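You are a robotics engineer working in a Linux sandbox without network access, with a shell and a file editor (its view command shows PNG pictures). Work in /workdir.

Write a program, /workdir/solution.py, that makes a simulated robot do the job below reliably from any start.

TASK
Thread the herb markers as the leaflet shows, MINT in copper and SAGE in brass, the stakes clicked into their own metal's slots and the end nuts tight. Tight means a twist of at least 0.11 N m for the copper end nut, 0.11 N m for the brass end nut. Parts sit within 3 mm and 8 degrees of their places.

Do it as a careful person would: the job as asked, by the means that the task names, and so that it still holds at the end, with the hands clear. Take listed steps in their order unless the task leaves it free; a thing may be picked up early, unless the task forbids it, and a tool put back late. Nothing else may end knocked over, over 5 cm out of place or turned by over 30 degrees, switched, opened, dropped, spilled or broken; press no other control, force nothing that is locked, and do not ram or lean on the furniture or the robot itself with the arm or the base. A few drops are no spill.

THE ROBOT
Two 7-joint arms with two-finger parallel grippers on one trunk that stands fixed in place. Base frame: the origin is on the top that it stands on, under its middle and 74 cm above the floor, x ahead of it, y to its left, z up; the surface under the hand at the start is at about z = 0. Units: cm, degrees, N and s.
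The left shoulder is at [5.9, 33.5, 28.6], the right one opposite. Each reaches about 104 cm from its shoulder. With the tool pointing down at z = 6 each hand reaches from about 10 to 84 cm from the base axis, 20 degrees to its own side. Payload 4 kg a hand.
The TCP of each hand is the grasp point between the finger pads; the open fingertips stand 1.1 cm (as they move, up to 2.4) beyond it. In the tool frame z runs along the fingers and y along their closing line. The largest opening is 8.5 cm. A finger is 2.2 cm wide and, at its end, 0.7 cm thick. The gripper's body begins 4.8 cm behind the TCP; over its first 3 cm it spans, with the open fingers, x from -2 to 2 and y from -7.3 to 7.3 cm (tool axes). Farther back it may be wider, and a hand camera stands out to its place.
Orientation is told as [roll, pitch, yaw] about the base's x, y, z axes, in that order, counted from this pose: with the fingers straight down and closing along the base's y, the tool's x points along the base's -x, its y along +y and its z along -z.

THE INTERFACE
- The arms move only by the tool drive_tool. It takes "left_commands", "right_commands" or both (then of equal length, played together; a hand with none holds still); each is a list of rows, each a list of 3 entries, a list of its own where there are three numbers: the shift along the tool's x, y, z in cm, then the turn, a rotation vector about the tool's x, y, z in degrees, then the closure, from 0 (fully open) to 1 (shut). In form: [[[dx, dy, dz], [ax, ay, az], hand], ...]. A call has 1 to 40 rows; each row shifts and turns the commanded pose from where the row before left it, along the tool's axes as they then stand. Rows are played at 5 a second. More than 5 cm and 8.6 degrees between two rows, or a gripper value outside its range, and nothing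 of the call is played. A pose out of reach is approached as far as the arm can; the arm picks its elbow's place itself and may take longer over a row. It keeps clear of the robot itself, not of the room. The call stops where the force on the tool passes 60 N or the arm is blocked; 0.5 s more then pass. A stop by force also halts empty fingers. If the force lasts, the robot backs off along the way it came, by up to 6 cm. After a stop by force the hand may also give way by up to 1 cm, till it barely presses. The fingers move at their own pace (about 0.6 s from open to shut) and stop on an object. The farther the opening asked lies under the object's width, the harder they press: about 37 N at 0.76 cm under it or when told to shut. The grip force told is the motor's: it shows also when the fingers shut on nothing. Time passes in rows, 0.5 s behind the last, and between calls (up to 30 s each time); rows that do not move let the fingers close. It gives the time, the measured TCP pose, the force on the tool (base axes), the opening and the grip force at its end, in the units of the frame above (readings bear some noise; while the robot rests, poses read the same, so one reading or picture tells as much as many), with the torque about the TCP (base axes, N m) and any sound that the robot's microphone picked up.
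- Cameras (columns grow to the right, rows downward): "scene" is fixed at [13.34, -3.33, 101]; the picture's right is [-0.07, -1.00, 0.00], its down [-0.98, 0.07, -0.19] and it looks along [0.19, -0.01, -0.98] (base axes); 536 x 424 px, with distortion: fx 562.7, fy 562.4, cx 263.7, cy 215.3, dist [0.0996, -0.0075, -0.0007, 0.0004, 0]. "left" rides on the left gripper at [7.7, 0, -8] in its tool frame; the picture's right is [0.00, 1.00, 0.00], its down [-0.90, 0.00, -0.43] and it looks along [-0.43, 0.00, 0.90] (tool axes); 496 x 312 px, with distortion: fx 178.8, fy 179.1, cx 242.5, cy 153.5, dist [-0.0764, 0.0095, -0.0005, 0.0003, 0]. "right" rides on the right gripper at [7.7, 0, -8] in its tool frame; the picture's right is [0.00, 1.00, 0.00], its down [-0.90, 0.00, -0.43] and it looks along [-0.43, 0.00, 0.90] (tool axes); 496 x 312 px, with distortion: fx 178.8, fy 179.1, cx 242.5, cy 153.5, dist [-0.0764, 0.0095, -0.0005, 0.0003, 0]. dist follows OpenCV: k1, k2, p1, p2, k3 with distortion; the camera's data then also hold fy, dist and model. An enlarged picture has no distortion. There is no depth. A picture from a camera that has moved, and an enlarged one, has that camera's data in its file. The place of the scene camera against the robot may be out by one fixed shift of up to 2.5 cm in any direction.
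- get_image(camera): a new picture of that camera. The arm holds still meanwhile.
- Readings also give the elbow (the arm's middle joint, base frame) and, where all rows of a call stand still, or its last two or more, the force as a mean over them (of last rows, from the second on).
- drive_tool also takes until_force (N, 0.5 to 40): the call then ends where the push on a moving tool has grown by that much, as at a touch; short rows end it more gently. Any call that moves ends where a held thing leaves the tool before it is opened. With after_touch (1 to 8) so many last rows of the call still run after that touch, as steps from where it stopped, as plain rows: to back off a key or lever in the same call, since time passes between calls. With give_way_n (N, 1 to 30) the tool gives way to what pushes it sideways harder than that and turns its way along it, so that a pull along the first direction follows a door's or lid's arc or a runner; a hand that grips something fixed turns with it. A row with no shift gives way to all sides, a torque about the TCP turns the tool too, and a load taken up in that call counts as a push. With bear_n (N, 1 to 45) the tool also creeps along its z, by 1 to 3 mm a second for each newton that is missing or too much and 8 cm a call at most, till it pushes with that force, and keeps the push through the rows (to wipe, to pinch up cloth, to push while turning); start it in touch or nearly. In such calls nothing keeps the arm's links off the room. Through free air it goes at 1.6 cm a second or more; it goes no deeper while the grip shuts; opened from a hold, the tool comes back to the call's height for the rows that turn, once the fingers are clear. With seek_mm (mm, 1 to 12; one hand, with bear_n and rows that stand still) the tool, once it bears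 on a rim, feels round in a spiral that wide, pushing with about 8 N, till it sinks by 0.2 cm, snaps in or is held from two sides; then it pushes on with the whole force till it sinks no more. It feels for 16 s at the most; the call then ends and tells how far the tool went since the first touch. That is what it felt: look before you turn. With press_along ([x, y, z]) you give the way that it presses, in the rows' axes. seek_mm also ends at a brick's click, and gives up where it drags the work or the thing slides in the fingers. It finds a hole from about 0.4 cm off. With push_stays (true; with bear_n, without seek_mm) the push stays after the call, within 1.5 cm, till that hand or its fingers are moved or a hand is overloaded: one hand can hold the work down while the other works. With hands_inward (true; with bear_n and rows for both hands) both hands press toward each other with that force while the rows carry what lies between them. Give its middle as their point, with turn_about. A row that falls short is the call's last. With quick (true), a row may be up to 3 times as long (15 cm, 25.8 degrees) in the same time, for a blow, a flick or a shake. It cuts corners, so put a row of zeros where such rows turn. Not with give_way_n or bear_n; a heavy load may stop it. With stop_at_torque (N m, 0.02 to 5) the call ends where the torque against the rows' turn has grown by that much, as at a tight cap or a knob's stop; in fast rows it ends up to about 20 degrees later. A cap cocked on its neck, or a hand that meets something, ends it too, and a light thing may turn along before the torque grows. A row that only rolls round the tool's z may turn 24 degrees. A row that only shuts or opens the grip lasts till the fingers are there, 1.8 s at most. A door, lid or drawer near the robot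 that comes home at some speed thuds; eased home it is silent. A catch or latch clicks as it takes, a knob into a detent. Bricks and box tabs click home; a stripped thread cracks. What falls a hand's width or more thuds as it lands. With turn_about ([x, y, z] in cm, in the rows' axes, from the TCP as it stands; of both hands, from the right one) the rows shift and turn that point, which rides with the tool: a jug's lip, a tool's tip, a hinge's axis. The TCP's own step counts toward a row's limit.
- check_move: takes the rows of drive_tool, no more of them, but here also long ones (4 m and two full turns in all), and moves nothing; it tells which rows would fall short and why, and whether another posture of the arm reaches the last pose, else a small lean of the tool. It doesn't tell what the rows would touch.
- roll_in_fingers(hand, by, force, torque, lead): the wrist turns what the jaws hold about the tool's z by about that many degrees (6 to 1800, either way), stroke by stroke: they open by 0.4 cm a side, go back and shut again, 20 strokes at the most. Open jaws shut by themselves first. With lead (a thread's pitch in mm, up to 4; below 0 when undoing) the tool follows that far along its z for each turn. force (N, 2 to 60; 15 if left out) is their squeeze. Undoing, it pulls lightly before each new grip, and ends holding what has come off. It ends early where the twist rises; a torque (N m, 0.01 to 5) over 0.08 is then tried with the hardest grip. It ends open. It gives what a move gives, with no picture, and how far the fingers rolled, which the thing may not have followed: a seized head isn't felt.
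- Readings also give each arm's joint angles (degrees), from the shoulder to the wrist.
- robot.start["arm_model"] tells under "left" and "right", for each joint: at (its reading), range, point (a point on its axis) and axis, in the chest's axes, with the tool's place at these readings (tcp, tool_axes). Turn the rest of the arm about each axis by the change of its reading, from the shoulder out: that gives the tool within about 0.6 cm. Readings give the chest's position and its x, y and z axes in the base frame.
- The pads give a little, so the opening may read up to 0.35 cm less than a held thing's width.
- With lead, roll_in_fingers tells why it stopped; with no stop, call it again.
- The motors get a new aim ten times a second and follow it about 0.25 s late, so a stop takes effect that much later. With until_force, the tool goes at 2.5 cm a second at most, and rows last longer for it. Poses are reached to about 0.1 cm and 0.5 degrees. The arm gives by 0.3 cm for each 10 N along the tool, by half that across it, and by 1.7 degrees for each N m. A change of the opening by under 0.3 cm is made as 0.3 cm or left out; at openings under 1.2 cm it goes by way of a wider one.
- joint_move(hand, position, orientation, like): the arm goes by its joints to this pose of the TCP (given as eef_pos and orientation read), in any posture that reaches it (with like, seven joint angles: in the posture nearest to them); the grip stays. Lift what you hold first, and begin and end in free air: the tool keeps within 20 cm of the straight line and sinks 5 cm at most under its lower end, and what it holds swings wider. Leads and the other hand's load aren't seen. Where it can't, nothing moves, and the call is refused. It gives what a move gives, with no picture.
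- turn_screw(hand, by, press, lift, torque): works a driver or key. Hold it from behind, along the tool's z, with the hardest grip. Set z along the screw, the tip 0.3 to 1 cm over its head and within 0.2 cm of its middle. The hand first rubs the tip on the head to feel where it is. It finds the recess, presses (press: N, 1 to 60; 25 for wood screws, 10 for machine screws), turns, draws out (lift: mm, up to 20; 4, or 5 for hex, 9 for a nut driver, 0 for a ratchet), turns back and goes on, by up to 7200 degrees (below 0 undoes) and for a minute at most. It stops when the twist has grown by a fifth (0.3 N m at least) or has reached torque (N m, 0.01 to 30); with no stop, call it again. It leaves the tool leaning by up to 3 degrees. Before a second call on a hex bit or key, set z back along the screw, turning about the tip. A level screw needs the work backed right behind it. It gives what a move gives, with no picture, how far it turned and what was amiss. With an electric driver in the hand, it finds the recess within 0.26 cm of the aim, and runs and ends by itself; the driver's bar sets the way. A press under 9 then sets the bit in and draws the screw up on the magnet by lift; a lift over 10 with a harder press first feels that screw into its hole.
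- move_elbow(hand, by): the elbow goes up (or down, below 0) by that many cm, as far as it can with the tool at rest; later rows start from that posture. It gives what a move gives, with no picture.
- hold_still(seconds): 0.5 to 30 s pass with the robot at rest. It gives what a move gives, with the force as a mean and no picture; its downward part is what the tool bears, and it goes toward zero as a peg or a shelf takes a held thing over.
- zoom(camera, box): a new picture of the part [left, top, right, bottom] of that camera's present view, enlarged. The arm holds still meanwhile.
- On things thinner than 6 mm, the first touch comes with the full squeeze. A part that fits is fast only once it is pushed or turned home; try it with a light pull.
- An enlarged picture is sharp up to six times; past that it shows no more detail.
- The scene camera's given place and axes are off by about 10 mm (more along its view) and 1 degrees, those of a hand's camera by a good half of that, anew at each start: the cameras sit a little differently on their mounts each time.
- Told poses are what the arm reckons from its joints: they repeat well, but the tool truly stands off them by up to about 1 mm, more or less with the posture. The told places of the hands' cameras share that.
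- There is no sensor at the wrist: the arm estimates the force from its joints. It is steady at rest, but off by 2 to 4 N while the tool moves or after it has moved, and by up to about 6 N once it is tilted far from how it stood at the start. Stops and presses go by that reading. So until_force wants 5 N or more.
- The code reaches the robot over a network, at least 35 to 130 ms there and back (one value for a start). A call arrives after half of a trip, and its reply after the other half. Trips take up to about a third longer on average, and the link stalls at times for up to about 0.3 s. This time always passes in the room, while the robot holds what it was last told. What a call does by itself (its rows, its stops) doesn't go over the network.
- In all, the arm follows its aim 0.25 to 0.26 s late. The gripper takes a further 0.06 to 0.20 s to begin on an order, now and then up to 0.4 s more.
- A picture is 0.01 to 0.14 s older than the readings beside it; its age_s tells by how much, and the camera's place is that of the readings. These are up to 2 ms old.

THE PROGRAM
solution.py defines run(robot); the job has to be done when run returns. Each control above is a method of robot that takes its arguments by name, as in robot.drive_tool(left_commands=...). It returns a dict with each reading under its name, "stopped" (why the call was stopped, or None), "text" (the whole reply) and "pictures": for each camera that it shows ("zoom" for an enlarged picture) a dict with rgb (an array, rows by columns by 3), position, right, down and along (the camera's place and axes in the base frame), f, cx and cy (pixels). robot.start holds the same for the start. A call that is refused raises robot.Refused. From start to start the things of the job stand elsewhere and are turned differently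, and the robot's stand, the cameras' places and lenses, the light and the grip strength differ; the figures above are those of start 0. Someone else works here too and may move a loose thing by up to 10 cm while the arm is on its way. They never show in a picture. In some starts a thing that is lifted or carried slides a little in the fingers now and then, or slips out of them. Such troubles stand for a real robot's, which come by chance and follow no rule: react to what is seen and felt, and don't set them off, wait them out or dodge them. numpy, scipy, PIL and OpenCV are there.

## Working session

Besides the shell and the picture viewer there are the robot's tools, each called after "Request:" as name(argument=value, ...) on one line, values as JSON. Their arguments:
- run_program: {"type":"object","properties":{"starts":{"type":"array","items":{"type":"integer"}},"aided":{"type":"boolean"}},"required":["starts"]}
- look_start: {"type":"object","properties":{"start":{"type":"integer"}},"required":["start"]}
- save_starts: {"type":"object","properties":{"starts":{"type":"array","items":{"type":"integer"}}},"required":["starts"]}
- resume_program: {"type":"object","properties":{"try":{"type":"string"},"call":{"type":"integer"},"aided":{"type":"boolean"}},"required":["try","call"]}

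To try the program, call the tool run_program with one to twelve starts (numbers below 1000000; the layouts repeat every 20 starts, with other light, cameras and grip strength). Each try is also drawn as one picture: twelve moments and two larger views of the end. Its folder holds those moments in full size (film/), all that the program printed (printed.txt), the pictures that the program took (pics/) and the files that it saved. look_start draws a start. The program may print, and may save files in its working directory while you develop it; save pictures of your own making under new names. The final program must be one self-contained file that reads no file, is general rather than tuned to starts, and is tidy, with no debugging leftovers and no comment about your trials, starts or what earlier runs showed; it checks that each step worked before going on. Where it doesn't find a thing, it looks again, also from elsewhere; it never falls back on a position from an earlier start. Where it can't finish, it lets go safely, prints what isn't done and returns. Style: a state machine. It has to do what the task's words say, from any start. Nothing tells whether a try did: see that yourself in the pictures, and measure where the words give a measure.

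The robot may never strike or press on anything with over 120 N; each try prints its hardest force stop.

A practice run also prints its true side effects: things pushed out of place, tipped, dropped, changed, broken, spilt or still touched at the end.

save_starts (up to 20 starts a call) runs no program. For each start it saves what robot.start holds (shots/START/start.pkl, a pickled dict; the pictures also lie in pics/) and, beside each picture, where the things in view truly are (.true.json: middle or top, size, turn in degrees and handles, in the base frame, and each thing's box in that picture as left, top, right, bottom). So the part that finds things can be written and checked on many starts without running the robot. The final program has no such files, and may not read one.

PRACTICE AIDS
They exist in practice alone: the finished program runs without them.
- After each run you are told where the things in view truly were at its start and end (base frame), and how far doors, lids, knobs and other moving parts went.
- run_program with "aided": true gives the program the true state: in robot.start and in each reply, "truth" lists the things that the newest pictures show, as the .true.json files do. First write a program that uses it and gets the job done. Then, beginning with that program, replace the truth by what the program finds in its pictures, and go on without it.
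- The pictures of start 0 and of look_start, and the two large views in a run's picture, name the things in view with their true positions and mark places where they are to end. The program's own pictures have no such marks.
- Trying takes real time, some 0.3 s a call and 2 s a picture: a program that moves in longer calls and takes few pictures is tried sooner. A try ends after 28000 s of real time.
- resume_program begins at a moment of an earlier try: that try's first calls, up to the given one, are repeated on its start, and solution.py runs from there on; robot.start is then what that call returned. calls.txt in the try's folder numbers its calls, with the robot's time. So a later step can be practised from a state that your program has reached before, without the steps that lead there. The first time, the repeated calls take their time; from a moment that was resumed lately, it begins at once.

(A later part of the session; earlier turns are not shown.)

```bash
cd /workdir; cat dev/f_rig.py
```

```text
# ---------------------------------------------------------------- moving and looking

class Setback(Exception):
    """A step did not work; it may be tried again."""


class Refusal(Setback):
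    """The robot would not carry out a call."""


class OutOfReach(Setback):
    """An arm has no pose for what it is to do."""


SWIVELS = np.arange(-50.0, 81.0, 10.0)
NO_LOAD = np.zeros((0, 4))


class Rig:
    """The robot with its last readings, the poses it was told to hold and the things around it."""

    def __init__(self, robot):
        self.robot, self.state = robot, robot.start
        chest = pose(np.array(self.state["chest axes"]).T, self.state["chest position"])
        self.arms = {h: Arm(self.state["arm_model"][h], chest) for h in HANDS}
        self.eyes = {h: Eye(inverse(self.tool(h)) @ camera_pose(self.state["pictures"][h])) for h in HANDS}
        self.aims = {h: self.tool(h) for h in HANDS}
        self.closures = dict.fromkeys(HANDS, 0.0)
        self.loads = dict.fromkeys(HANDS, NO_LOAD)
        self.met = {h: [] for h in HANDS}
        self.trails = {h: collections.deque(maxlen=12) for h in HANDS}
        self.things, self.screens, self.sounds = {}, [], ""
        self.lenses = {h: self.view(h, self.state["pictures"][h]) for h in HANDS}

    def call(self, name, **arguments):
        try:
            self.state = {**self.state, **getattr(self.robot, name)(**arguments)}
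        except self.robot.Refused as refusal:
            raise Refusal(f"{name} was refused: {refusal}") from refusal
        self.sounds += "".join(line for line in self.state["text"].splitlines() if line.startswith("heard"))
        return self.state

    def check_for_drop(self):
        if "left the tool" in str(self.state["stopped"]):
            raise Setback("it has slipped out of the fingers")

    def tool(self, hand):
        turned = Rotation.from_euler("xyz", self.state[f"{hand}_orientation"], degrees=True)
        return pose(turned.as_matrix() @ DOWN, self.state[f"{hand}_eef_pos"])

    def joints(self, hand):
        return np.array(self.state[f"{hand}_joint angles"], float)

    def gap(self, hand):
        return float(self.state[f"{hand}_finger_gap"])

    def force(self, hand):
        return np.array(self.state[f"{hand}_wrist_force"], float)

    # --- what is in the way

    def robot_blocks(self, hand, with_load=False):
        """The trunk, both arms' feet and the other arm."""
        other = OTHER[hand]
        arm, tool = self.arms[other], self.tool(other)
        elbow, wrist, _ = (a[0] for a in arm.forward(self.joints(other)))
        feet = [Block.capsule(a.shoulder * (1, 1, 0), a.shoulder, 5.5) for a in self.arms.values()]
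        limbs = [Block.capsule(arm.shoulder, elbow, 6), Block.capsule(elbow, wrist, 6)]
        gripper = [block.moved(tool) for block in hand_blocks(self.gap(other))]
        return TRUNK + feet + limbs + gripper + self.load_blocks(other) * with_load

    def load_blocks(self, hand):
        return [Block(self.tool(hand) @ pose(place=ball[:3]), (0, 0, 0), ball[3]) for ball in self.loads[hand]]

    def blocks(self, but=()):
        return [block for name, blocks in self.things.items() if name not in but for block in blocks]

    def hand_room(self, hand, tools, gap=None, but=(), load=None):
        """The least clearance of the hand and its load at each of the tool poses."""
        balls = hand_balls(self.gap(hand) if gap is None else gap)
        balls = place_balls(tools, np.vstack([balls, self.loads[hand] if load is None else load]))
        return np.minimum(clearance(balls, self.blocks(but)), clearance(balls, self.robot_blocks(hand, True)) - 0.3)

    def arm_room(self, hand, joints):
        return clearance(arm_balls(self.arms[hand], joints), self.blocks() + self.robot_blocks(hand))

    def line_room(self, hand, start, goal):
        """The least clearance of the hand on a straight move without a turn."""
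        return self.hand_room(hand, np.linspace(start, goal, 9)).min()

    def posture(self, hand, tools):
        """The best joint angles for the first of the poses that serve for all of them, and their cost."""
        arm = self.arms[hand]
        options = np.stack([arm.postures(tool, SWIVELS) for tool in tools])
        slack = arm.slack(options).min(axis=0)
        room = self.arm_room(hand, options.reshape(-1, 7)).reshape(len(tools), -1).min(axis=0)
        jumps = np.abs(options - options[0]).max(axis=(0, 2))
        lift, twist = options[..., 1].min(axis=0), options[..., 5].min(axis=0)
        fit = (slack >= (10, 6, 10, 2.5, 10, 5, 10)).all(axis=1) & (room > 1) & (jumps < 100) & (twist > 12)
        fit &= carry(tools[0], -arm.links[2] * Z)[0] > -3
        cost = (np.maximum(1 - slack / (30, 20, 30, 10, 30, 20, 40), 0) ** 2).sum(axis=1) * 3
        cost += ((SWIVELS - 25) / 50) ** 2 + np.maximum(1 - room / 6, 0)
        cost += np.maximum(1 - lift / 15, 0) + np.maximum(1 - twist / 35, 0)
        cost += np.abs(options[0] - self.joints(hand)).max(axis=1) / 300
        cost += sum(3 * (np.abs(options - joints)[..., :6].max(axis=2).min(axis=0) < 20) for joints in self.met[hand])
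        best = int(np.argmin(np.where(fit, cost, np.inf)))
        return (options[0, best], float(cost[best])) if fit[best] else (None, np.inf)

    def reaches(self, hand, tools):
        return self.posture(hand, tools)[0] is not None

    # --- moves

    def settle(self, hand, aim):
        """Notes the commanded pose: the aim, unless the move was stopped or has ended elsewhere."""
        tool = self.tool(hand)
        near = np.linalg.norm(tool[:3, 3] - aim[:3, 3]) < 0.4 and turn_between(tool, aim) < 2
        self.aims[hand] = aim if near and not self.state["stopped"] else tool

    def corrected(self, hand, goal):
        """The aim that brings the tool to a goal close by, if it stays as far off its aim as it is now."""
        return self.aims[hand] @ inverse(self.tool(hand)) @ goal

    def drive(self, hand, rows, **options):
        self.call("drive_tool", **{f"{hand}_commands": rows}, **options)

    def rest_rows(self, hand, count):
        return [[[0.0] * 3, [0.0] * 3, self.closures[hand]]] * count

    def glide(self, hand, goal, step=2.5, **options):
        """A straight move; tells whether it got there."""
        start = self.aims[hand]
        shift = goal[:3, 3] - start[:3, 3]
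        twist = Rotation.from_matrix(start[:3, :3].T @ goal[:3, :3]).as_rotvec()
        count = int(np.clip(np.ceil(max(np.linalg.norm(shift) / step, np.degrees(np.linalg.norm(twist)) / 6)), 1, 40))
        axes = start[:3, :3] @ Rotation.from_rotvec(np.outer(np.arange(count) / count, twist)).as_matrix()
        self.drive(hand, [[(shift @ a / count).tolist(), np.degrees(twist / count).tolist(), self.closures[hand]]
                          for a in axes], **options)
        self.settle(hand, goal)
        tool = self.tool(hand)
        return not self.state["stopped"] and np.linalg.norm(tool[:3, 3] - goal[:3, 3]) < 0.4

    def go(self, hand, goal, step=2.5):
        """A straight move through free air; if the arm meets something, it goes back and shuns that posture."""
        start = self.aims[hand]
        if not self.glide(hand, goal, step) and (self.state["stopped"] or not self.glide(hand, goal, step)):
            self.check_for_drop()
            reason = self.state["stopped"] or "out of reach"
            self.met[hand].append(self.joints(hand))
            self.glide(hand, start, step)
            raise Setback(f"the {hand} hand did not get to its goal: {reason}")

    def grip(self, hand, gap):
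        self.closures[hand] = float(np.clip(1 - gap / OPEN, 0, 1))
        self.drive(hand, self.rest_rows(hand, 1))
        return self.gap(hand)

    def room(self, hand, joints):
        """The least clearance of the arm, its hand and its load, and the TCP's place, for rows of joint angles."""
        tools = self.arms[hand].forward(joints)[2]
        return np.minimum(self.hand_room(hand, tools), self.arm_room(hand, joints)), tools[:, :3, 3]

    def path_is_free(self, hand, start, end, margin):
        """Whether the joints can turn evenly from one posture to another; near a tight end less room will do."""
        room, places = self.room(hand, np.linspace(start, end, 8 + int(np.abs(end - start).max() / 2)))
        ramps = [room[k] - 0.3 + np.linalg.norm(places - places[k], axis=1) * margin / 8 for k in (0, -1)]
        return bool((room >= np.minimum(np.minimum(*ramps), margin)).all())

    def waypoints(self, hand, start, end):
        """Free postures for a way: above it, high on the arm's own side, strewn round these, or lately passed."""
        arm = self.arms[hand]
        frames = arm.forward(np.linspace(start, end, 5))[2]
        level = frames[::4, 2, 3].max()
        tools = [shifted(frame, Z * (level + rise - frame[2, 3])) for rise in (1, 4, 8) for frame in frames]
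        tools += [shifted(frame, Z * max(height - frame[2, 3], 3)) for height in (22, 30, 38) for frame in frames[::2]]
        tools += [pose(downward(yaw), (32, 17 * arm.side, 34)) for yaw in (0, 90, -90, 180)]
        stops = [stop for stop, _ in (self.posture(hand, [tool]) for tool in tools) if stop is not None]
        seeds = np.array([start, end] * 3 + stops)
        strewn = np.random.default_rng(0).normal(seeds, np.linspace(4, 30, 9)[:, None, None])
        stops = np.vstack([*stops, *strewn, *self.trails[hand]])
        room, places = self.room(hand, stops)
        handy = (arm.slack(stops).min(axis=1) > 2.5) & (stops[:, 1::2].min(axis=1) > 6)
        return stops[handy & (room > 2.8) & (np.abs(places - (30, 0, 25)) < (25, 48, 25)).all(axis=1)]

    def shortest_way(self, hand, stops, lengths, margin):
        """The stops between the first and the last, or None. A leg is only tested once the shortest way needs it."""
        last, free = len(stops) - 1, set()
        for _ in range(400):
            before, way = dijkstra(lengths, indices=0, return_predecessors=True)[1], [last]
            while way[0] > 0:
                way.insert(0, before[way[0]])
            if way[0] < 0:
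                break
            untested = set(zip(way, way[1:])) - free
            if not untested:
                return stops[way[1:-1]]
            leg = min(untested, key=lambda leg: (leg[0] != 0, leg[1] != last))
            if self.path_is_free(hand, stops[leg[0]], stops[leg[1]], margin):
                free.add(leg)
            else:
                lengths[leg] = lengths[leg[::-1]] = np.inf
        return None

    def route(self, hand, start, end):
        """The postures to pass through between two others. A load is kept on a short and low way if there is one."""
        if self.path_is_free(hand, start, end, 2.5):
            return []
        stops = np.vstack([start, self.waypoints(hand, start, end), end])
        places = self.arms[hand].forward(stops)[2][:, :3, 3]
        turns, spans = np.abs(stops[:, None] - stops).max(axis=-1), np.linalg.norm(places[:, None] - places, axis=-1)
        for margin, degrees_a_cm in [(2.5, 8)] * bool(len(self.loads[hand])) + [(2.5, 0), (1.2, 0)]:
            way = self.shortest_way(hand, stops, 25 + turns + degrees_a_cm * spans, margin)
            if way is not None:
                return way
        self.met[hand].append(end)
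        raise OutOfReach(f"there is no free way for the {hand} arm")

    def joint_move(self, hand, goal, posture):
        """Gives the reason if the move was stopped."""
        angles = Rotation.from_matrix(goal[:3, :3] @ DOWN).as_euler("xyz", degrees=True)
        self.call("joint_move", hand=hand, position=goal[:3, 3].tolist(), orientation=angles.tolist(),
                  like=posture.tolist())
        self.settle(hand, goal)
        return self.state["stopped"]

    def turn_joints(self, hand, start, end, goal=None):
        """Turns the joints evenly, in stages so short that the robot has no cause to choose another way."""
        tools = self.arms[hand].forward(np.linspace(start, end, 21))[2]
        goal, places = tools[-1] if goal is None else goal, tools[:, :3, 3]
        stray = np.linalg.norm(places - np.linspace(places[0], places[-1], 21), axis=1).max()
        if stray < 14 and min(places[0, 2], places[-1, 2]) - places[:, 2].min() < 3.5:
            try:
                reason = self.joint_move(hand, goal, end)
            except Refusal:
                if np.abs(end - start).max() < 15:
                    raise
            else:
                if not reason:
                    return
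                self.check_for_drop()
                self.met[hand] += [self.joints(hand), end]
                self.joint_move(hand, tools[0], start)
                raise Setback(f"the {hand} arm did not get to its goal: {reason}")
        self.turn_joints(hand, start, (start + end) / 2)
        self.turn_joints(hand, (start + end) / 2, end, goal)

    def travel(self, hand, goal, posture=None):
        """Takes the tool to a pose, round whatever is in the way."""
        posture = self.posture(hand, [goal])[0] if posture is None else posture
        if posture is None:
            raise OutOfReach(f"the {hand} arm cannot reach its goal")
        stops = self.route(hand, self.joints(hand), posture)
        self.trails[hand].extend([self.joints(hand), *stops])
        for stop in stops:
            self.turn_joints(hand, self.joints(hand), stop)
        self.turn_joints(hand, self.joints(hand), posture, goal)

    def park(self, hand):
        """Takes a hand to its own side, out of the other's way."""
        place = (40, 40 * self.arms[hand].side, 32)
        if np.linalg.norm(self.tool(hand)[:3, 3] - place) > 3:
            goals = [pose(downward(yaw), place) for yaw in range(0, 360, 30)]
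            self.travel(hand, min(goals, key=lambda goal: self.posture(hand, [goal])[1]))

    def choose(self, hand, options):
        """Of options (a cost, tool poses, notes), the cheapest within reach: its poses, a posture and its notes."""
        best = (np.inf, None)
        for cost, tools, *notes in sorted(options, key=lambda option: option[0]):
            if cost >= best[0]:
                break
            posture, strain = self.posture(hand, tools)
            best = min(best, (cost + strain, tools, posture, *notes), key=lambda row: row[0])
        if best[1] is None:
            raise OutOfReach(f"the {hand} arm finds no pose for its next move")
        return best[1:]

    # --- pictures

    def view(self, hand, picture):
        tool = self.tool(hand)
        fingers = [screen.moved(tool) for screen in hand_screens(self.gap(hand))]
        return View(picture, self.eyes[hand], tool, fingers + self.robot_blocks(hand) + self.screens)

    def look_round(self, hand):
        return self.view(hand, self.call("get_image", camera=hand)["pictures"][hand])

    def look(self, hand, points, spare=0.0):
        """An enlarged picture that takes in the points with so many cm to spare."""
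        lens, points = self.lenses[hand], np.atleast_2d(points)
        local = carry(inverse(self.tool(hand) @ lens.eye.mount @ lens.eye.error), points)
        at = np.clip(lens.pixels(local), 0, lens.size)
        extent = np.ptp(at, axis=0) + 2 * spare * lens.focal[0] / max(np.linalg.norm(local, axis=1).min(), 1.0)
        size = lens.size * np.clip((extent / lens.size).max(), 1 / 6, 1)
        corner = np.clip((at.min(axis=0) + at.max(axis=0) - size) / 2, 0, lens.size - size)
        box = [int(round(v)) for v in (*corner, *(corner + size))]
        return self.view(hand, self.call("zoom", camera=hand, box=box)["pictures"]["zoom"])

    @staticmethod
    def viewpoint(target, distance, yaw, lean=0.0, aside=0.0):
        """The tool pose from which the camera sees a target clear of the fingers."""
        rotation = downward(yaw, lean)
        return pose(rotation, np.asarray(target) - rotation @ (CAMERA + distance * unit((-0.2, 0, 1)) + aside * Y))

    def take_vantage(self, hand, target, distance, lean=0.0, asides=(0,), shunned=()):
        """Goes where the camera sees a target, unlike the shunned poses; gives the poses that are so far aside."""
        self.park(OTHER[hand])
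        options, around = [], target + 1.2 * grid((-1, 1), (-1, 1), (0, 0.7))
        screens = self.screens + self.robot_blocks(hand)
        for yaw, more, farther in itertools.product(range(0, 360, 45), (0, 15, -15, 30, -30), (0, 6)):
            tools = [self.viewpoint(target, distance + farther, yaw, lean + more, aside) for aside in asides]
            if self.line_room(hand, tools[0], tools[-1]) > 2:
                hidden = np.mean([np.any([screen.hides(carry(tool, CAMERA), around) for screen in screens], axis=0)
                                  for tool in tools])
                repeats = sum(turn_between(tools[0], tool) < 60 for tool in shunned)
                options.append((abs(more) / 30 + farther / 4 + 6 * hidden + 2 * repeats, tools))
        tools, posture = self.choose(hand, options)
        self.travel(hand, tools[0], posture)
        return tools
```

Request:
run_program(starts=[90,91,92,93,94,95,96,97,98,99])

```text
start 90: the program ran to its end; ended at 1340 s after 558 calls; force stops 0; side effects: none; picture: runs/045_start90/film.png
truly, at the start (base frame, cm): threading jig middle [29.6, -1.0, 3.7], turned -173.0 degrees; round glass bead middle [33.2, -40.9, 1.4], turned -5.0 degrees; teal letter bead middle [40.2, 23.4, 1.7], turned -27.0 degrees; pink letter bead middle [42.1, 15.4, 1.3], turned -51.0 degrees; yellow letter bead middle [28.2, 27.8, 1.7], turned 160.0 degrees; red letter bead middle [26.2, 9.9, 1.7], turned 128.0 degrees; round glass bead middle [34.1, -19.3, 0.6], turned -139.0 degrees; blue letter bead middle [24.6, 22.3, 1.7], turned 169.0 degrees; green letter bead middle [24.1, 27.0, 1.7], turned 86.0 degrees; orange letter bead middle [20.9, 17.4, 0.9], turned 88.0 degrees; purple letter bead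 middle [21.5, 13.4, 0.9], turned -2.0 degrees; copper marker stake middle [31.7, -25.4, 2.8], turned -85.0 degrees; copper end nut middle [45.3, -24.2, 0.9], turned 16.0 degrees; brass marker stake middle [32.1, -30.9, 2.8], turned -85.0 degrees; brass end nut middle [26.7, -22.6, 1.7], turned 83.0 degrees; leaflet middle [54.8, 5.5, 13.3], turned -92.0 degrees
truly, at the end (base frame, cm): threading jig middle [29.6, -1.0, 3.7], turned -173.0 degrees; round glass bead middle [34.1, -0.4, 9.2], turned 54.0 degrees; teal letter bead middle [34.0, -0.4, 10.7], turned -83.0 degrees; pink letter bead middle [34.1, -0.4, 12.5], turned -82.0 degrees; yellow letter bead middle [34.0, -0.4, 14.3], turned -173.0 degrees; red letter bead middle [34.1, -0.4, 16.1], turned -173.0 degrees; round glass bead middle [25.1, -1.5, 9.2], turned -91.0 degrees; blue letter bead middle [25.2, -1.5, 10.7], turned -173.0 degrees; green letter bead middle [25.1, -1.5, 12.5], turned 97.0 degrees; orange letter bead middle [25.1, -1.5, 14.3], turned 97.0 degrees; purple letter bead middle [25.1, -1.5, 16.1], turned 8.0 degrees; copper marker stake middle [34.0, -0.4, 9.5], turned 7.0 degrees; copper end nut middle [34.0, -0.4, 17.9], turned -172.0 degrees; brass marker stake middle [25.1, -1.5, 9.5], turned 6.0 degrees; brass end nut middle [25.1, -1.5, 17.9], turned 82.0 degrees; purple cloth middle [46.7, 43.4, 1.6], its own corners [[43.3, 54.6, 0.1], [37.9, 41.1, 1.3], [44.1, 27.6, 2.2], [57.8, 45.7, 0.1]], 37% lying open

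start 91: the program ran to its end; ended at 1619 s after 706 calls; force stops 0; side effects: none; picture: runs/045_start91/film.png
truly, at the start (base frame, cm): threading jig middle [31.7, 0.6, 3.7], turned -14.0 degrees; round glass bead middle [31.3, -31.3, 0.6], turned 17.0 degrees; teal letter bead middle [31.5, 34.9, 1.7], turned 130.0 degrees; pink letter bead middle [23.7, 29.8, 1.7], turned 144.0 degrees; yellow letter bead middle [41.2, 30.2, 1.7], turned -11.0 degrees; red letter bead middle [32.2, 41.1, 0.9], turned -9.0 degrees; round glass bead middle [19.9, -10.1, 0.9], turned -86.0 degrees; blue letter bead middle [21.6, 39.6, 0.9], turned 94.0 degrees; green letter bead middle [24.2, 36.5, 1.7], turned 15.0 degrees; orange letter bead middle [29.1, 24.3, 1.7], turned -123.0 degrees; purple letter bead middle [25.4, 20.0, 1.7], turned 132.0 degrees; copper marker stake middle [32.5, -12.9, 2.8], turned -89.0 degrees; copper end nut middle [23.3, -26.0, 1.7], turned 150.0 degrees; brass marker stake middle [32.6, -18.4, 2.8], turned -89.0 degrees; brass end nut middle [38.7, -27.1, 1.7], turned 177.0 degrees; leaflet middle [56.2, 6.7, 13.3], turned -87.0 degrees
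truly, at the end (base frame, cm): threading jig middle [31.8, 0.6, 3.7], turned -14.0 degrees; round glass bead middle [36.1, -0.6, 9.2], turned 81.0 degrees; teal letter bead middle [27.4, 1.7, 10.7], turned 77.0 degrees; pink letter bead middle [27.4, 1.7, 12.5], turned 167.0 degrees; yellow letter bead middle [27.4, 1.7, 14.3], turned -102.0 degrees; red letter bead middle [27.3, 1.8, 16.1], turned 169.0 degrees; round glass bead middle [27.3, 1.7, 9.2], turned 16.0 degrees; blue letter bead middle [36.1, -0.6, 10.7], turned -19.0 degrees; green letter bead middle [36.2, -0.5, 12.5], turned -19.0 degrees; orange letter bead middle [36.2, -0.6, 14.3], turned -108.0 degrees; purple letter bead middle [36.2, -0.6, 16.1], turned 165.0 degrees; copper marker stake middle [27.4, 1.7, 9.5], turned -14.0 degrees; copper end nut middle [27.4, 1.7, 17.9], turned 11.0 degrees; brass marker stake middle [36.1, -0.5, 9.5], turned -14.0 degrees; brass end nut middle [36.1, -0.5, 17.9], turned 52.0 degrees; teal t-shirt middle [38.0, -43.7, 3.2], its own corners (two of the hem, then the upper outer ends) [[38.4, -51.6, 0.1], [37.6, -44.4, 0.1], [47.8, -38.8, 0.1], [30.3, -49.2, 0.1]], the middle of its top edge [40.2, -35.3, 0.5], 20% lying open

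start 92: the program ran to its end; ended at 1412 s after 578 calls; force stops 0; side effects: none; picture: runs/045_start92/film.png
truly, at the start (base frame, cm): threading jig middle [31.1, 8.4, 3.7], turned 1.0 degrees; round glass bead middle [37.2, -31.2, 0.6], turned 62.0 degrees; teal letter bead middle [36.7, 31.7, 1.7], turned -177.0 degrees; pink letter bead middle [26.6, 15.8, 0.9], turned -178.0 degrees; yellow letter bead middle [42.2, 20.2, 0.9], turned -156.0 degrees; red letter bead middle [22.0, 30.6, 1.4], turned -59.0 degrees; round glass bead middle [23.1, -25.7, 1.4], turned -91.0 degrees; blue letter bead middle [31.6, 35.7, 1.7], turned -165.0 degrees; green letter bead middle [24.0, 24.7, 1.7], turned 126.0 degrees; orange letter bead middle [41.9, 29.8, 1.3], turned -54.0 degrees; purple letter bead middle [21.8, 17.5, 0.9], turned -10.0 degrees; copper marker stake middle [33.0, -13.5, 2.8], turned -90.0 degrees; copper end nut middle [30.0, -31.3, 0.9], turned 55.0 degrees; brass marker stake middle [33.0, -19.0, 2.8], turned -90.0 degrees; brass end nut middle [43.2, -23.9, 1.7], turned 166.0 degrees; leaflet middle [55.3, 14.1, 13.3], turned -90.0 degrees
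truly, at the end (base frame, cm): threading jig middle [31.1, 8.3, 3.7], turned 1.0 degrees; round glass bead middle [26.7, 8.3, 9.2], turned 73.0 degrees; teal letter bead middle [26.6, 8.2, 10.7], turned -179.0 degrees; pink letter bead middle [26.7, 8.3, 12.5], turned 91.0 degrees; yellow letter bead middle [26.7, 8.3, 14.3], turned -178.0 degrees; red letter bead middle [26.7, 8.3, 16.1], turned 2.0 degrees; round glass bead middle [35.6, 8.4, 9.2], turned -142.0 degrees; blue letter bead middle [35.6, 8.3, 10.7], turned 179.0 degrees; green letter bead middle [35.7, 8.4, 12.5], turned 91.0 degrees; orange letter bead middle [35.7, 8.4, 14.3], turned -89.0 degrees; purple letter bead middle [35.6, 8.4, 16.1], turned 91.0 degrees; copper marker stake middle [26.6, 8.2, 9.5], turned 1.0 degrees; copper end nut middle [26.6, 8.2, 17.9], turned 172.0 degrees; brass marker stake middle [35.6, 8.4, 9.5], turned 1.0 degrees; brass end nut middle [35.6, 8.4, 17.9], turned 8.0 degrees; teal t-shirt middle [38.0, -43.7, 3.2], its own corners (two of the hem, then the upper outer ends) [[38.5, -51.6, 0.1], [37.6, -44.4, 0.1], [47.8, -38.7, 0.1], [30.3, -49.2, 0.1]], the middle of its top edge [40.2, -35.3, 0.5], 20% lying open

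start 93: the program ran to its end; ended at 1420 s after 606 calls; force stops 0; side effects: none; picture: runs/045_start93/film.png
truly, at the start (base frame, cm): threading jig middle [27.2, 0.0, 3.7], turned -170.0 degrees; round glass bead middle [45.2, -29.4, 0.6], turned -97.0 degrees; teal letter bead middle [42.1, 12.8, 0.9], turned -32.0 degrees; pink letter bead middle [29.2, 33.4, 1.7], turned -17.0 degrees; yellow letter bead middle [33.8, 37.2, 0.9], turned 163.0 degrees; red letter bead middle [29.8, 17.1, 1.7], turned 126.0 degrees; round glass bead middle [31.1, -36.5, 0.6], turned 76.0 degrees; blue letter bead middle [24.3, 12.5, 1.7], turned 157.0 degrees; green letter bead middle [42.1, 25.6, 0.9], turned -99.0 degrees; orange letter bead middle [30.4, 27.0, 1.7], turned -115.0 degrees; purple letter bead middle [25.2, 16.4, 1.7], turned 65.0 degrees; copper marker stake middle [31.7, -18.0, 2.8], turned -90.0 degrees; copper end nut middle [37.5, -30.0, 1.7], turned -46.0 degrees; brass marker stake middle [31.7, -23.5, 2.8], turned -90.0 degrees; brass end nut middle [30.0, -29.0, 1.7], turned -155.0 degrees; leaflet middle [56.9, 1.3, 13.3], turned -90.0 degrees
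truly, at the end (base frame, cm): threading jig middle [27.2, -0.1, 3.7], turned -170.0 degrees; round glass bead middle [22.7, -0.9, 9.2], turned -28.0 degrees; teal letter bead middle [31.7, 0.7, 10.7], turned -80.0 degrees; pink letter bead middle [31.6, 0.6, 12.5], turned 10.0 degrees; yellow letter bead middle [31.6, 0.6, 14.3], turned 100.0 degrees; red letter bead middle [31.6, 0.6, 16.1], turned 101.0 degrees; round glass bead middle [31.6, 0.6, 9.2], turned 163.0 degrees; blue letter bead middle [22.8, -0.8, 10.7], turned -171.0 degrees; green letter bead middle [22.8, -0.9, 12.5], turned -171.0 degrees; orange letter bead middle [22.8, -0.9, 14.3], turned -171.0 degrees; purple letter bead middle [22.8, -0.9, 16.1], turned 100.0 degrees; copper marker stake middle [31.6, 0.6, 9.5], turned 10.0 degrees; copper end nut middle [31.6, 0.6, 17.9], turned -126.0 degrees; brass marker stake middle [22.8, -0.9, 9.5], turned 10.0 degrees; brass end nut middle [22.8, -0.9, 17.9], turned -120.0 degrees; teal t-shirt middle [38.0, -48.7, 3.2], its own corners (two of the hem, then the upper outer ends) [[38.5, -56.6, 0.1], [37.6, -49.4, 0.1], [47.8, -43.7, 0.1], [30.3, -54.2, 0.1]], the middle of its top edge [40.2, -40.3, 0.5], 20% lying open

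start 94: the program ran to its end; ended at 1622 s after 660 calls; force stops 0; side effects: none; picture: runs/045_start94/film.png
truly, at the start (base frame, cm): threading jig middle [28.6, 4.0, 3.7], turned -147.0 degrees; round glass bead middle [38.5, -28.8, 1.4], turned 37.0 degrees; teal letter bead middle [33.7, 18.5, 1.7], turned -17.0 degrees; pink letter bead middle [32.7, 36.0, 1.7], turned -78.0 degrees; yellow letter bead middle [22.7, 16.3, 0.9], turned -39.0 degrees; red letter bead middle [38.6, 31.8, 1.7], turned -161.0 degrees; round glass bead middle [20.3, -12.1, 0.9], turned 94.0 degrees; blue letter bead middle [25.8, 41.8, 0.9], turned -146.0 degrees; green letter bead middle [32.0, 31.4, 1.7], turned 16.0 degrees; orange letter bead middle [20.4, 28.1, 0.9], turned 89.0 degrees; purple letter bead middle [27.4, 16.1, 0.9], turned -105.0 degrees; copper marker stake middle [32.4, -12.9, 2.8], turned -90.0 degrees; copper end nut middle [43.1, -13.5, 1.7], turned 59.0 degrees; brass marker stake middle [32.4, -18.4, 2.8], turned -90.0 degrees; brass end nut middle [27.2, -24.8, 1.7], turned 148.0 degrees; leaflet middle [57.2, 6.0, 13.3], turned -87.0 degrees
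truly, at the end (base frame, cm): threading jig middle [28.6, 3.9, 3.7], turned -147.0 degrees; round glass bead middle [24.8, 1.4, 9.2], turned 103.0 degrees; teal letter bead middle [32.4, 6.3, 10.7], turned -57.0 degrees; pink letter bead middle [32.4, 6.3, 12.5], turned -146.0 degrees; yellow letter bead middle [32.4, 6.3, 14.3], turned 35.0 degrees; red letter bead middle [32.4, 6.3, 16.1], turned 124.0 degrees; round glass bead middle [32.3, 6.4, 9.2], turned -121.0 degrees; blue letter bead middle [24.8, 1.4, 10.7], turned 122.0 degrees; green letter bead middle [24.8, 1.5, 12.5], turned -57.0 degrees; orange letter bead middle [24.8, 1.5, 14.3], turned -147.0 degrees; purple letter bead middle [24.8, 1.5, 16.1], turned -56.0 degrees; copper marker stake middle [32.4, 6.4, 9.5], turned 33.0 degrees; copper end nut middle [32.4, 6.4, 17.9], turned 178.0 degrees; brass marker stake middle [24.8, 1.5, 9.5], turned 33.0 degrees; brass end nut middle [24.8, 1.5, 17.9], turned -6.0 degrees; teal t-shirt middle [38.0, -43.7, 3.2], its own corners (two of the hem, then the upper outer ends) [[38.4, -51.6, 0.1], [37.6, -44.4, 0.1], [47.8, -38.8, 0.1], [30.3, -49.2, 0.1]], the middle of its top edge [40.2, -35.3, 0.5], 20% lying open

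start 95: the program ran to its end; ended at 1471 s after 630 calls; force stops 0; side effects: none; picture: runs/045_start95/film.png
truly, at the start (base frame, cm): threading jig middle [34.2, -8.0, 3.7], turned 39.0 degrees; round glass bead middle [36.5, -35.8, 1.4], turned -95.0 degrees; teal letter bead middle [27.8, 14.3, 1.7], turned -161.0 degrees; pink letter bead middle [28.1, 28.8, 1.7], turned 5.0 degrees; yellow letter bead middle [24.1, 8.7, 1.7], turned -53.0 degrees; red letter bead middle [28.9, 4.8, 0.9], turned 155.0 degrees; round glass bead middle [26.9, -36.0, 1.4], turned -153.0 degrees; blue letter bead middle [28.3, 22.1, 1.7], turned -151.0 degrees; green letter bead middle [34.9, 24.5, 1.7], turned 152.0 degrees; orange letter bead middle [32.8, 12.6, 1.7], turned -66.0 degrees; purple letter bead middle [20.7, 20.9, 0.9], turned 78.0 degrees; copper marker stake middle [32.5, -24.1, 2.8], turned -91.0 degrees; copper end nut middle [45.4, -28.5, 0.9], turned -40.0 degrees; brass marker stake middle [32.4, -29.6, 2.8], turned -91.0 degrees; brass end nut middle [42.9, -37.2, 1.7], turned 116.0 degrees; leaflet middle [57.7, -3.4, 13.3], turned -90.0 degrees
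truly, at the end (base frame, cm): threading jig middle [34.1, -8.1, 3.7], turned 39.0 degrees; round glass bead middle [37.6, -5.3, 9.2], turned -64.0 degrees; teal letter bead middle [30.6, -10.9, 10.7], turned -143.0 degrees; pink letter bead middle [30.6, -10.9, 12.5], turned -52.0 degrees; yellow letter bead middle [30.6, -10.9, 14.3], turned -51.0 degrees; red letter bead middle [30.6, -11.0, 16.1], turned 129.0 degrees; round glass bead middle [30.6, -10.9, 9.2], turned 166.0 degrees; blue letter bead middle [37.7, -5.3, 10.7], turned -142.0 degrees; green letter bead middle [37.6, -5.3, 12.5], turned 128.0 degrees; orange letter bead middle [37.6, -5.3, 14.3], turned -50.0 degrees; purple letter bead middle [37.6, -5.3, 16.1], turned -50.0 degrees; copper marker stake middle [30.7, -10.9, 9.5], turned 39.0 degrees; copper end nut middle [30.7, -10.9, 17.9], turned 172.0 degrees; brass marker stake middle [37.6, -5.3, 9.5], turned 38.0 degrees; brass end nut middle [37.6, -5.3, 17.9], turned -69.0 degrees; purple cloth middle [46.7, 43.4, 1.6], its own corners [[43.3, 54.6, 0.1], [37.9, 41.1, 1.3], [44.1, 27.6, 2.2], [57.8, 45.7, 0.1]], 37% lying open

start 96: the program did not end by itself; ended at 134 s after 37 calls; force stops 0; side effects: none; picture: runs/045_start96/film.png
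truly, at the start (base frame, cm): threading jig middle [23.7, 2.9, 3.7], turned 172.0 degrees; teal letter bead middle [11.7, 16.2, 0.9], turned 129.0 degrees; pink letter bead middle [24.8, 14.4, 0.9], turned -44.0 degrees; yellow letter bead middle [13.1, 20.1, 1.7], turned -21.0 degrees; red letter bead middle [16.7, 21.3, 1.7], turned -59.0 degrees; round glass bead middle [31.0, -21.5, 1.4], turned 74.0 degrees; blue letter bead middle [13.3, 30.7, 1.7], turned 38.0 degrees; green letter bead middle [13.4, 34.5, 1.7], turned -34.0 degrees; orange letter bead middle [22.1, 37.5, 1.7], turned -111.0 degrees; purple letter bead middle [11.4, 26.1, 0.9], turned -120.0 degrees; copper marker stake middle [22.7, -12.9, 2.8], turned -88.0 degrees; copper end nut middle [32.8, -26.7, 1.7], turned 31.0 degrees; brass marker stake middle [22.9, -18.4, 2.8], turned -88.0 degrees; brass end nut middle [9.7, -5.8, 0.8], turned -164.0 degrees; leaflet middle [47.3, 2.2, 13.3], turned -90.0 degrees; white letter bead middle [27.4, 25.9, 1.7], turned -87.0 degrees
truly, at the end (base frame, cm): threading jig middle [23.7, 2.9, 3.7], turned 172.0 degrees; round glass bead middle [12.5, -29.1, 1.4], turned 138.0 degrees; teal letter bead middle [11.7, 16.2, 0.9], turned 129.0 degrees; pink letter bead middle [24.8, 14.4, 0.9], turned -44.0 degrees; yellow letter bead middle [13.1, 20.1, 1.7], turned -21.0 degrees; red letter bead middle [16.7, 21.3, 1.7], turned -59.0 degrees; round glass bead middle [31.0, -21.5, 1.4], turned 74.0 degrees; blue letter bead middle [13.3, 30.7, 1.7], turned 38.0 degrees; green letter bead middle [13.4, 34.5, 1.7], turned -34.0 degrees; orange letter bead middle [22.1, 37.5, 1.7], turned -111.0 degrees; purple letter bead middle [11.4, 26.1, 0.9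], turned -120.0 degrees; copper marker stake middle [22.7, -12.9, 2.8], turned -88.0 degrees; copper end nut middle [32.8, -26.7, 1.7], turned 31.0 degrees; brass marker stake middle [22.9, -18.4, 2.8], turned -88.0 degrees; brass end nut middle [9.7, -5.8, 0.8], turned -164.0 degrees; grey letter bead middle [27.4, 20.7, 1.7], turned -80.0 degrees

start 97: the program ran to its end; ended at 1459 s after 604 calls; force stops 0; side effects: none; picture: runs/045_start97/film.png
truly, at the start (base frame, cm): threading jig middle [38.5, -3.4, 3.7], turned 64.0 degrees; round glass bead middle [27.2, -34.6, 1.4], turned -30.0 degrees; teal letter bead middle [47.2, 17.4, 0.9], turned 4.0 degrees; pink letter bead middle [36.8, 13.5, 1.7], turned -147.0 degrees; yellow letter bead middle [31.2, 32.9, 1.7], turned -114.0 degrees; red letter bead middle [45.8, 11.1, 0.9], turned 64.0 degrees; round glass bead middle [44.0, -33.8, 1.4], turned 122.0 degrees; blue letter bead middle [33.1, 21.6, 1.7], turned -172.0 degrees; green letter bead middle [39.6, 32.3, 1.7], turned 153.0 degrees; orange letter bead middle [25.4, 16.7, 0.9], turned -67.0 degrees; purple letter bead middle [25.7, 33.7, 0.9], turned 163.0 degrees; copper marker stake middle [38.0, -18.5, 2.8], turned -90.0 degrees; copper end nut middle [49.6, -36.4, 0.9], turned -168.0 degrees; brass marker stake middle [38.0, -24.0, 2.8], turned -90.0 degrees; brass end nut middle [42.4, -27.7, 1.7], turned -35.0 degrees; green bead board middle [37.9, -25.0, 1.3], turned -90.0 degrees
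truly, at the end (base frame, cm): threading jig middle [38.6, -3.4, 3.7], turned 64.0 degrees; round glass bead middle [36.7, -7.5, 9.2], turned -48.0 degrees; teal letter bead middle [36.6, -7.5, 10.7], turned -26.0 degrees; pink letter bead middle [36.7, -7.5, 12.5], turned -116.0 degrees; yellow letter bead middle [36.6, -7.4, 14.3], turned -116.0 degrees; red letter bead middle [36.6, -7.4, 16.1], turned 64.0 degrees; round glass bead middle [40.6, 0.6, 9.2], turned -164.0 degrees; blue letter bead middle [40.6, 0.6, 10.7], turned -118.0 degrees; green letter bead middle [40.5, 0.6, 12.5], turned 154.0 degrees; orange letter bead middle [40.5, 0.6, 14.3], turned 63.0 degrees; purple letter bead middle [40.5, 0.6, 16.1], turned -117.0 degrees; copper marker stake middle [36.6, -7.5, 9.5], turned 64.0 degrees; copper end nut middle [36.6, -7.5, 17.9], turned -79.0 degrees; brass marker stake middle [40.5, 0.6, 9.5], turned 64.0 degrees; brass end nut middle [40.5, 0.6, 17.9], turned -94.0 degrees; teal t-shirt middle [43.0, -48.7, 3.2], its own corners (two of the hem, then the upper outer ends) [[43.5, -56.6, 0.1], [42.6, -49.4, 0.1], [52.8, -43.7, 0.1], [35.3, -54.2, 0.1]], the middle of its top edge [45.2, -40.3, 0.5], 20% lying open

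start 98: the program ran to its end; ended at 1328 s after 573 calls; force stops 0; side effects: none; picture: runs/045_start98/film.png
truly, at the start (base frame, cm): threading jig middle [27.0, 5.0, 3.7], turned 168.0 degrees; round glass bead middle [21.3, -12.6, 0.9], turned 89.0 degrees; teal letter bead middle [32.3, 18.8, 1.7], turned 90.0 degrees; pink letter bead middle [31.7, 31.7, 1.7], turned -119.0 degrees; yellow letter bead middle [42.1, 25.8, 0.9], turned 19.0 degrees; red letter bead middle [24.4, 21.6, 1.7], turned 31.0 degrees; round glass bead middle [22.7, -27.4, 1.4], turned 91.0 degrees; blue letter bead middle [27.3, 38.8, 1.7], turned -57.0 degrees; green letter bead middle [40.6, 22.0, 1.7], turned 86.0 degrees; orange letter bead middle [24.6, 16.2, 0.9], turned 167.0 degrees; purple letter bead middle [40.8, 31.5, 1.7], turned 85.0 degrees; copper marker stake middle [33.8, -13.8, 2.8], turned -97.0 degrees; copper end nut middle [32.1, -27.7, 1.7], turned -143.0 degrees; brass marker stake middle [33.1, -19.3, 2.8], turned -97.0 degrees; brass end nut middle [38.3, -24.5, 1.7], turned 3.0 degrees; grey letter bead middle [37.4, 20.7, 1.7], turned -80.0 degrees
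truly, at the end (base frame, cm): threading jig middle [27.1, 5.0, 3.7], turned 168.0 degrees; round glass bead middle [31.5, 4.1, 9.2], turned 172.0 degrees; teal letter bead middle [31.4, 4.1, 10.7], turned 79.0 degrees; pink letter bead middle [31.4, 4.1, 12.5], turned 168.0 degrees; yellow letter bead middle [31.4, 4.1, 14.3], turned -11.0 degrees; red letter bead middle [31.4, 4.0, 16.1], turned -13.0 degrees; round glass bead middle [22.6, 5.9, 9.2], turned 70.0 degrees; blue letter bead middle [22.7, 5.9, 10.7], turned 171.0 degrees; green letter bead middle [22.7, 5.9, 12.5], turned 78.0 degrees; orange letter bead middle [22.7, 5.9, 14.3], turned 169.0 degrees; purple letter bead middle [22.7, 6.0, 16.1], turned -11.0 degrees; copper marker stake middle [31.5, 4.1, 9.5], turned -11.0 degrees; copper end nut middle [31.5, 4.1, 17.9], turned -134.0 degrees; brass marker stake middle [22.7, 5.9, 9.5], turned -13.0 degrees; brass end nut middle [22.7, 5.9, 17.9], turned 130.0 degrees; teal t-shirt middle [38.0, -43.7, 3.2], its own corners (two of the hem, then the upper outer ends) [[38.5, -51.6, 0.1], [37.6, -44.4, 0.1], [47.8, -38.7, 0.1], [30.3, -49.2, 0.1]], the middle of its top edge [40.2, -35.3, 0.5], 20% lying open

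start 99: the program ran to its end; ended at 1874 s after 844 calls; force stops 0; side effects: none; picture: runs/045_start99/film.png
truly, at the start (base frame, cm): threading jig middle [28.4, -12.0, 3.7], turned 6.0 degrees; round glass bead middle [26.8, -43.8, 1.4], turned 140.0 degrees; teal letter bead middle [37.2, 7.5, 0.9], turned -62.0 degrees; pink letter bead middle [22.9, 4.7, 1.7], turned -157.0 degrees; yellow letter bead middle [19.0, 1.1, 0.9], turned 65.0 degrees; red letter bead middle [25.5, 18.8, 1.7], turned -16.0 degrees; round glass bead middle [16.0, -31.8, 0.6], turned -115.0 degrees; blue letter bead middle [35.3, 1.5, 1.3], turned 48.0 degrees; green letter bead middle [27.7, 13.3, 1.7], turned -164.0 degrees; orange letter bead middle [38.2, 13.0, 0.9], turned 152.0 degrees; purple letter bead middle [26.5, 25.8, 0.9], turned 89.0 degrees; copper marker stake middle [28.0, -28.5, 2.8], turned -90.0 degrees; copper end nut middle [38.4, -45.8, 0.9], turned -107.0 degrees; brass marker stake middle [28.0, -34.0, 2.8], turned -90.0 degrees; brass end nut middle [17.0, -43.7, 1.7], turned -6.0 degrees; leaflet middle [52.3, -2.4, 13.3], turned -94.0 degrees
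truly, at the end (base frame, cm): threading jig middle [26.9, -11.1, 3.7], turned 13.0 degrees; round glass bead middle [31.3, -10.1, 9.2], turned 110.0 degrees; teal letter bead middle [22.5, -12.1, 10.7], turned -80.0 degrees; pink letter bead middle [22.6, -12.0, 12.5], turned -167.0 degrees; yellow letter bead middle [22.5, -12.0, 14.3], turned 101.0 degrees; red letter bead middle [22.5, -12.1, 16.1], turned 12.0 degrees; round glass bead middle [22.6, -12.1, 9.2], turned -178.0 degrees; blue letter bead middle [31.3, -10.1, 10.7], turned -175.0 degrees; green letter bead middle [31.3, -10.1, 12.5], turned -178.0 degrees; orange letter bead middle [31.3, -10.1, 14.3], turned 0.0 degrees; purple letter bead middle [31.2, -10.1, 16.1], turned -3.0 degrees; copper marker stake middle [22.5, -12.0, 9.5], turned 9.0 degrees; copper end nut middle [22.5, -12.0, 18.3], turned 130.0 degrees; brass marker stake middle [31.3, -10.1, 9.5], turned 13.0 degrees; brass end nut middle [17.0, -43.7, 1.7], turned -6.0 degrees; purple cloth middle [41.7, 38.4, 1.6], its own corners [[38.3, 49.6, 0.1], [32.9, 36.1, 1.3], [39.1, 22.6, 2.2], [52.8, 40.7, 0.1]], 37% lying open
PICK_PART: it has slipped out of the fingers
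CHECK: not to be seen: copper end nut on the copper stake
Nothing is to be found for: copper end nut on the copper stake
Not done: copper end nut on the copper stake
Not done: brass end nut on the brass stake
```

```bash
cd /workdir; ls runs/045_start96; cat runs/045_start96/printed.txt | tail -30; tail -12 runs/045_start96/calls.txt; ls runs/045_start96/pics | tail -8; free -m; nproc
```

```text
calls.txt
film
film.png
pics
printed.txt
solution.py
26 108.2 s joint_move
27 108.2 s zoom
28 113.2 s joint_move
29 113.2 s zoom
30 118.3 s joint_move
31 118.3 s zoom
32 125.5 s joint_move
33 125.6 s zoom
34 132.0 s joint_move
35 132.1 s zoom
36 134.0 s joint_move
37 134.1 s zoom
041_zoom.json
041_zoom.png
044_zoom.json
044_zoom.png
046_zoom.json
046_zoom.png
049_zoom.json
049_zoom.png
               total        used        free      shared  buff/cache   available
Mem:            3984         397        3515          13         325        3586
Swap:              0           0           0
2
```

```bash
cd /workdir; cat runs/045_start99/printed.txt; awk '{printf "%s:%s:%s ", $1,int($2),substr($4,1,4)}' runs/045_start99/calls.txt | tr ' ' '\n' | tail -230 | tr '\n' ' '; cat plainpics.py
```

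```text
PICK_PART: it has slipped out of the fingers
CHECK: not to be seen: copper end nut on the copper stake
Nothing is to be found for: copper end nut on the copper stake
Not done: copper end nut on the copper stake
Not done: brass end nut on the brass stake
615:1243:zoom 616:1254:join 617:1254:zoom 618:1257:driv 619:1257:zoom 620:1263:join 621:1266:join 622:1266:zoom 623:1268:driv 624:1268:zoom 625:1273:join 626:1277:join 627:1280:join 628:1280:zoom 629:1282:driv 630:1282:zoom 631:1289:join 632:1291:join 633:1291:zoom 634:1296:join 635:1298:join 636:1298:zoom 637:1301:driv 638:1301:zoom 639:1307:join 640:1311:join 641:1311:zoom 642:1313:driv 643:1313:zoom 644:1320:join 645:1320:zoom 646:1322:driv 647:1322:zoom 648:1329:join 649:1331:join 650:1331:zoom 651:1337:join 652:1337:zoom 653:1339:driv 654:1339:zoom 655:1356:join 656:1356:zoom 657:1359:driv 658:1359:zoom 659:1366:join 660:1374:join 661:1374:zoom 662:1380:join 663:1384:join 664:1384:zoom 665:1386:driv 666:1386:zoom 667:1394:join 668:1394:zoom 669:1396:driv 670:1396:zoom 671:1404:join 672:1408:join 673:1408:zoom 674:1410:driv 675:1410:zoom 676:1417:join 677:1417:zoom 678:1420:driv 679:1420:zoom 680:1427:join 681:1427:zoom 682:1429:driv 683:1429:zoom 684:1439:join 685:1439:zoom 686:1440:driv 687:1440:zoom 688:1447:join 689:1451:join 690:1451:zoom 691:1455:join 692:1459:join 693:1459:zoom 694:1461:driv 695:1461:zoom 696:1476:join 697:1476:zoom 698:1478:driv 699:1478:zoom 700:1484:join 701:1487:join 702:1487:zoom 703:1497:join 704:1497:zoom 705:1499:driv 706:1499:zoom 707:1505:join 708:1510:join 709:1510:zoom 710:1512:driv 711:1512:zoom 712:1516:join 713:1520:join 714:1525:join 715:1525:zoom 716:1527:driv 717:1527:zoom 718:1533:join 719:1542:join 720:1542:zoom 721:1543:driv 722:1544:zoom 723:1549:join 724:1552:join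 725:1552:zoom 726:1555:driv 727:1555:zoom 728:1563:join 729:1574:join 730:1574:zoom 731:1576:driv 732:1576:zoom 733:1581:join 734:1585:join 735:1585:zoom 736:1588:driv 737:1588:zoom 738:1596:join 739:1599:join 740:1599:zoom 741:1601:driv 742:1601:zoom 743:1608:join 744:1611:join 745:1611:zoom 746:1614:driv 747:1614:zoom 748:1620:join 749:1631:join 750:1631:zoom 751:1640:join 752:1640:zoom 753:1642:driv 754:1642:zoom 755:1647:join 756:1652:join 757:1654:join 758:1654:zoom 759:1656:driv 760:1656:zoom 761:1662:join 762:1662:zoom 763:1664:driv 764:1664:zoom 765:1671:join 766:1674:join 767:1674:zoom 768:1676:driv 769:1676:zoom 770:1682:join 771:1691:join 772:1691:zoom 773:1693:driv 774:1693:zoom 775:1699:join 776:1699:zoom 777:1701:driv 778:1701:zoom 779:1713:join 780:1713:zoom 781:1715:driv 782:1715:zoom 783:1723:join 784:1723:zoom 785:1724:driv 786:1724:zoom 787:1733:join 788:1735:join 789:1740:join 790:1740:zoom 791:1745:join 792:1751:join 793:1751:zoom 794:1753:driv 795:1753:zoom 796:1757:join 797:1763:join 798:1763:zoom 799:1765:driv 800:1765:zoom 801:1770:join 802:1776:join 803:1776:zoom 804:1778:driv 805:1778:zoom 806:1785:join 807:1785:zoom 808:1787:driv 809:1787:zoom 810:1793:join 811:1795:join 812:1795:zoom 813:1796:driv 814:1797:zoom 815:1801:join 816:1805:join 817:1816:join 818:1816:zoom 819:1821:join 820:1823:join 821:1823:zoom 822:1824:driv 823:1824:zoom 824:1833:join 825:1833:zoom 826:1835:driv 827:1835:zoom 828:1839:join 829:1842:join 830:1842:zoom 831:1844:driv 832:1844:zoom 833:1850:join 834:1853:join 835:1857:join 836:1857:zoom 837:1858:driv 838:1858:zoom 839:1862:join 840:1866:join 841:1866:zoom 842:1867:driv 843:1868:zoom 844:1873:join # helper for plain runs: zoom pictures by call number
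import sys,glob,re,json,cv2,numpy as np
def calls(run): return [(int(l.split()[0]),float(l.split()[1]),l.split()[3]) for l in open(f'/workdir/runs/{run}/calls.txt') if re.match(r'\d+ [\d.]+ s \w+',l)]
def zooms(run):
    fs=sorted(glob.glob(f'/workdir/runs/{run}/pics/*_zoom.png'),key=lambda f:int(f.split('/')[-1].split('_')[0]))
    ns=[n for n,t,c in calls(run) if c=='zoom']
    return dict(zip(ns[-len(fs):],fs))
def sheet(items,cols,scale):
    ims=[]
    for tag,f in items:
        im=cv2.resize(cv2.imread(f),None,fx=scale,fy=scale,interpolation=cv2.INTER_AREA); cv2.putText(im,str(tag),(4,18),0,.6,(0,255,255),2); ims.append(im)
    while len(ims)%cols: ims.append(ims[0]*0)
    cv2.imwrite('/workdir/v/m.png',np.vstack([np.hstack(ims[i:i+cols]) for i in range(0,len(ims),cols)]))
if __name__=='__main__':
    Z=zooms(sys.argv[1]); sheet([(n,Z[int(n)]) for n in sys.argv[4:]],int(sys.argv[2]),float(sys.argv[3]))
```

```bash
cd /workdir; cat runs/045_start96/calls.txt | tr '\n' ';'; echo; ls -la --time-style=full-iso runs/045_start96/pics | awk '{print $7,$9}' | cut -c1-8,19- | grep png | tr '\n' ' '; echo; for s in 90 91 92 93 94 95 96 97 98 99; do echo $s $(stat -c %y runs/045_start$s/solution.py | cut -c12-19) $(stat -c %y runs/045_start$s/printed.txt| cut -c12-19) $(stat -c %y runs/045_start$s/film.png| cut -c12-19); done; dmesg 2>/dev/null | tail -5; grep -E "== |cpu" runs/040_start136/trace.txt | head -14
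```

```text
1 3.8 s joint_move;2 5.5 s joint_move;3 5.6 s zoom;4 5.8 s get_image;5 7.9 s joint_move;6 11.2 s joint_move;7 11.2 s zoom;8 11.3 s get_image;9 13.4 s joint_move;10 17.8 s joint_move;11 17.9 s zoom;12 18.0 s get_image;13 50.6 s joint_move;14 50.7 s zoom;15 64.2 s joint_move;16 64.3 s zoom;17 69.3 s joint_move;18 69.4 s zoom;19 74.8 s joint_move;20 74.9 s zoom;21 88.5 s joint_move;22 88.6 s zoom;23 93.0 s joint_move;24 93.1 s zoom;25 103.1 s joint_move;26 108.2 s joint_move;27 108.2 s zoom;28 113.2 s joint_move;29 113.2 s zoom;30 118.3 s joint_move;31 118.3 s zoom;32 125.5 s joint_move;33 125.6 s zoom;34 132.0 s joint_move;35 132.1 s zoom;36 134.0 s joint_move;37 134.1 s zoom;
00:00:00 000_left.png 00:00:00 000_right.png 00:00:00 000_scene.png 00:00:00 004_zoom.png 00:00:00 005_left.png 00:00:00 009_zoom.png 00:00:00 010_right.png 00:00:00 014_zoom.png 00:00:00 015_left.png 00:00:00 018_zoom.png 00:00:00 021_zoom.png 00:00:00 024_zoom.png 00:00:00 027_zoom.png 00:00:00 030_zoom.png 00:00:00 032_zoom.png 00:00:00 036_zoom.png 00:00:00 039_zoom.png 00:00:00 041_zoom.png 00:00:00 044_zoom.png 00:00:00 046_zoom.png 00:00:00 049_zoom.png 
90 23:52:57 23:52:57 00:00:00
91 23:53:14 23:53:14 00:00:00
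92 23:53:13 23:53:14 00:00:00
93 23:52:39 23:52:40 00:00:00
94 23:52:58 23:52:59 00:00:00
95 23:52:41 23:52:42 00:00:00
96 23:52:57 23:52:57 00:00:00
97 23:52:41 23:52:41 00:00:00
98 23:52:58 23:52:59 00:00:00
99 23:52:42 00:43:50 00:00:00
== SURVEY after #0 t=0 : copper stake in its slot
  cpu 20.8
== CALIBRATE after #12 t=19 : copper stake in its slot
  cpu 5.4
== CALIBRATE after #24 t=84 : copper stake in its slot
  cpu 62.6
== NEXT_STEP after #37 t=124 : copper stake in its slot
== FIND_STAKE after #37 t=124 : copper stake in its slot
  cpu 5.5
== PICK_STAKE after #41 t=158 : copper stake in its slot
  cpu 5.2
== HAND_OVER after #48 t=177 : copper stake in its slot
== INSERT after #59 t=202 : copper stake in its slot
== PRESS after #68 t=213 : copper stake in its slot
```

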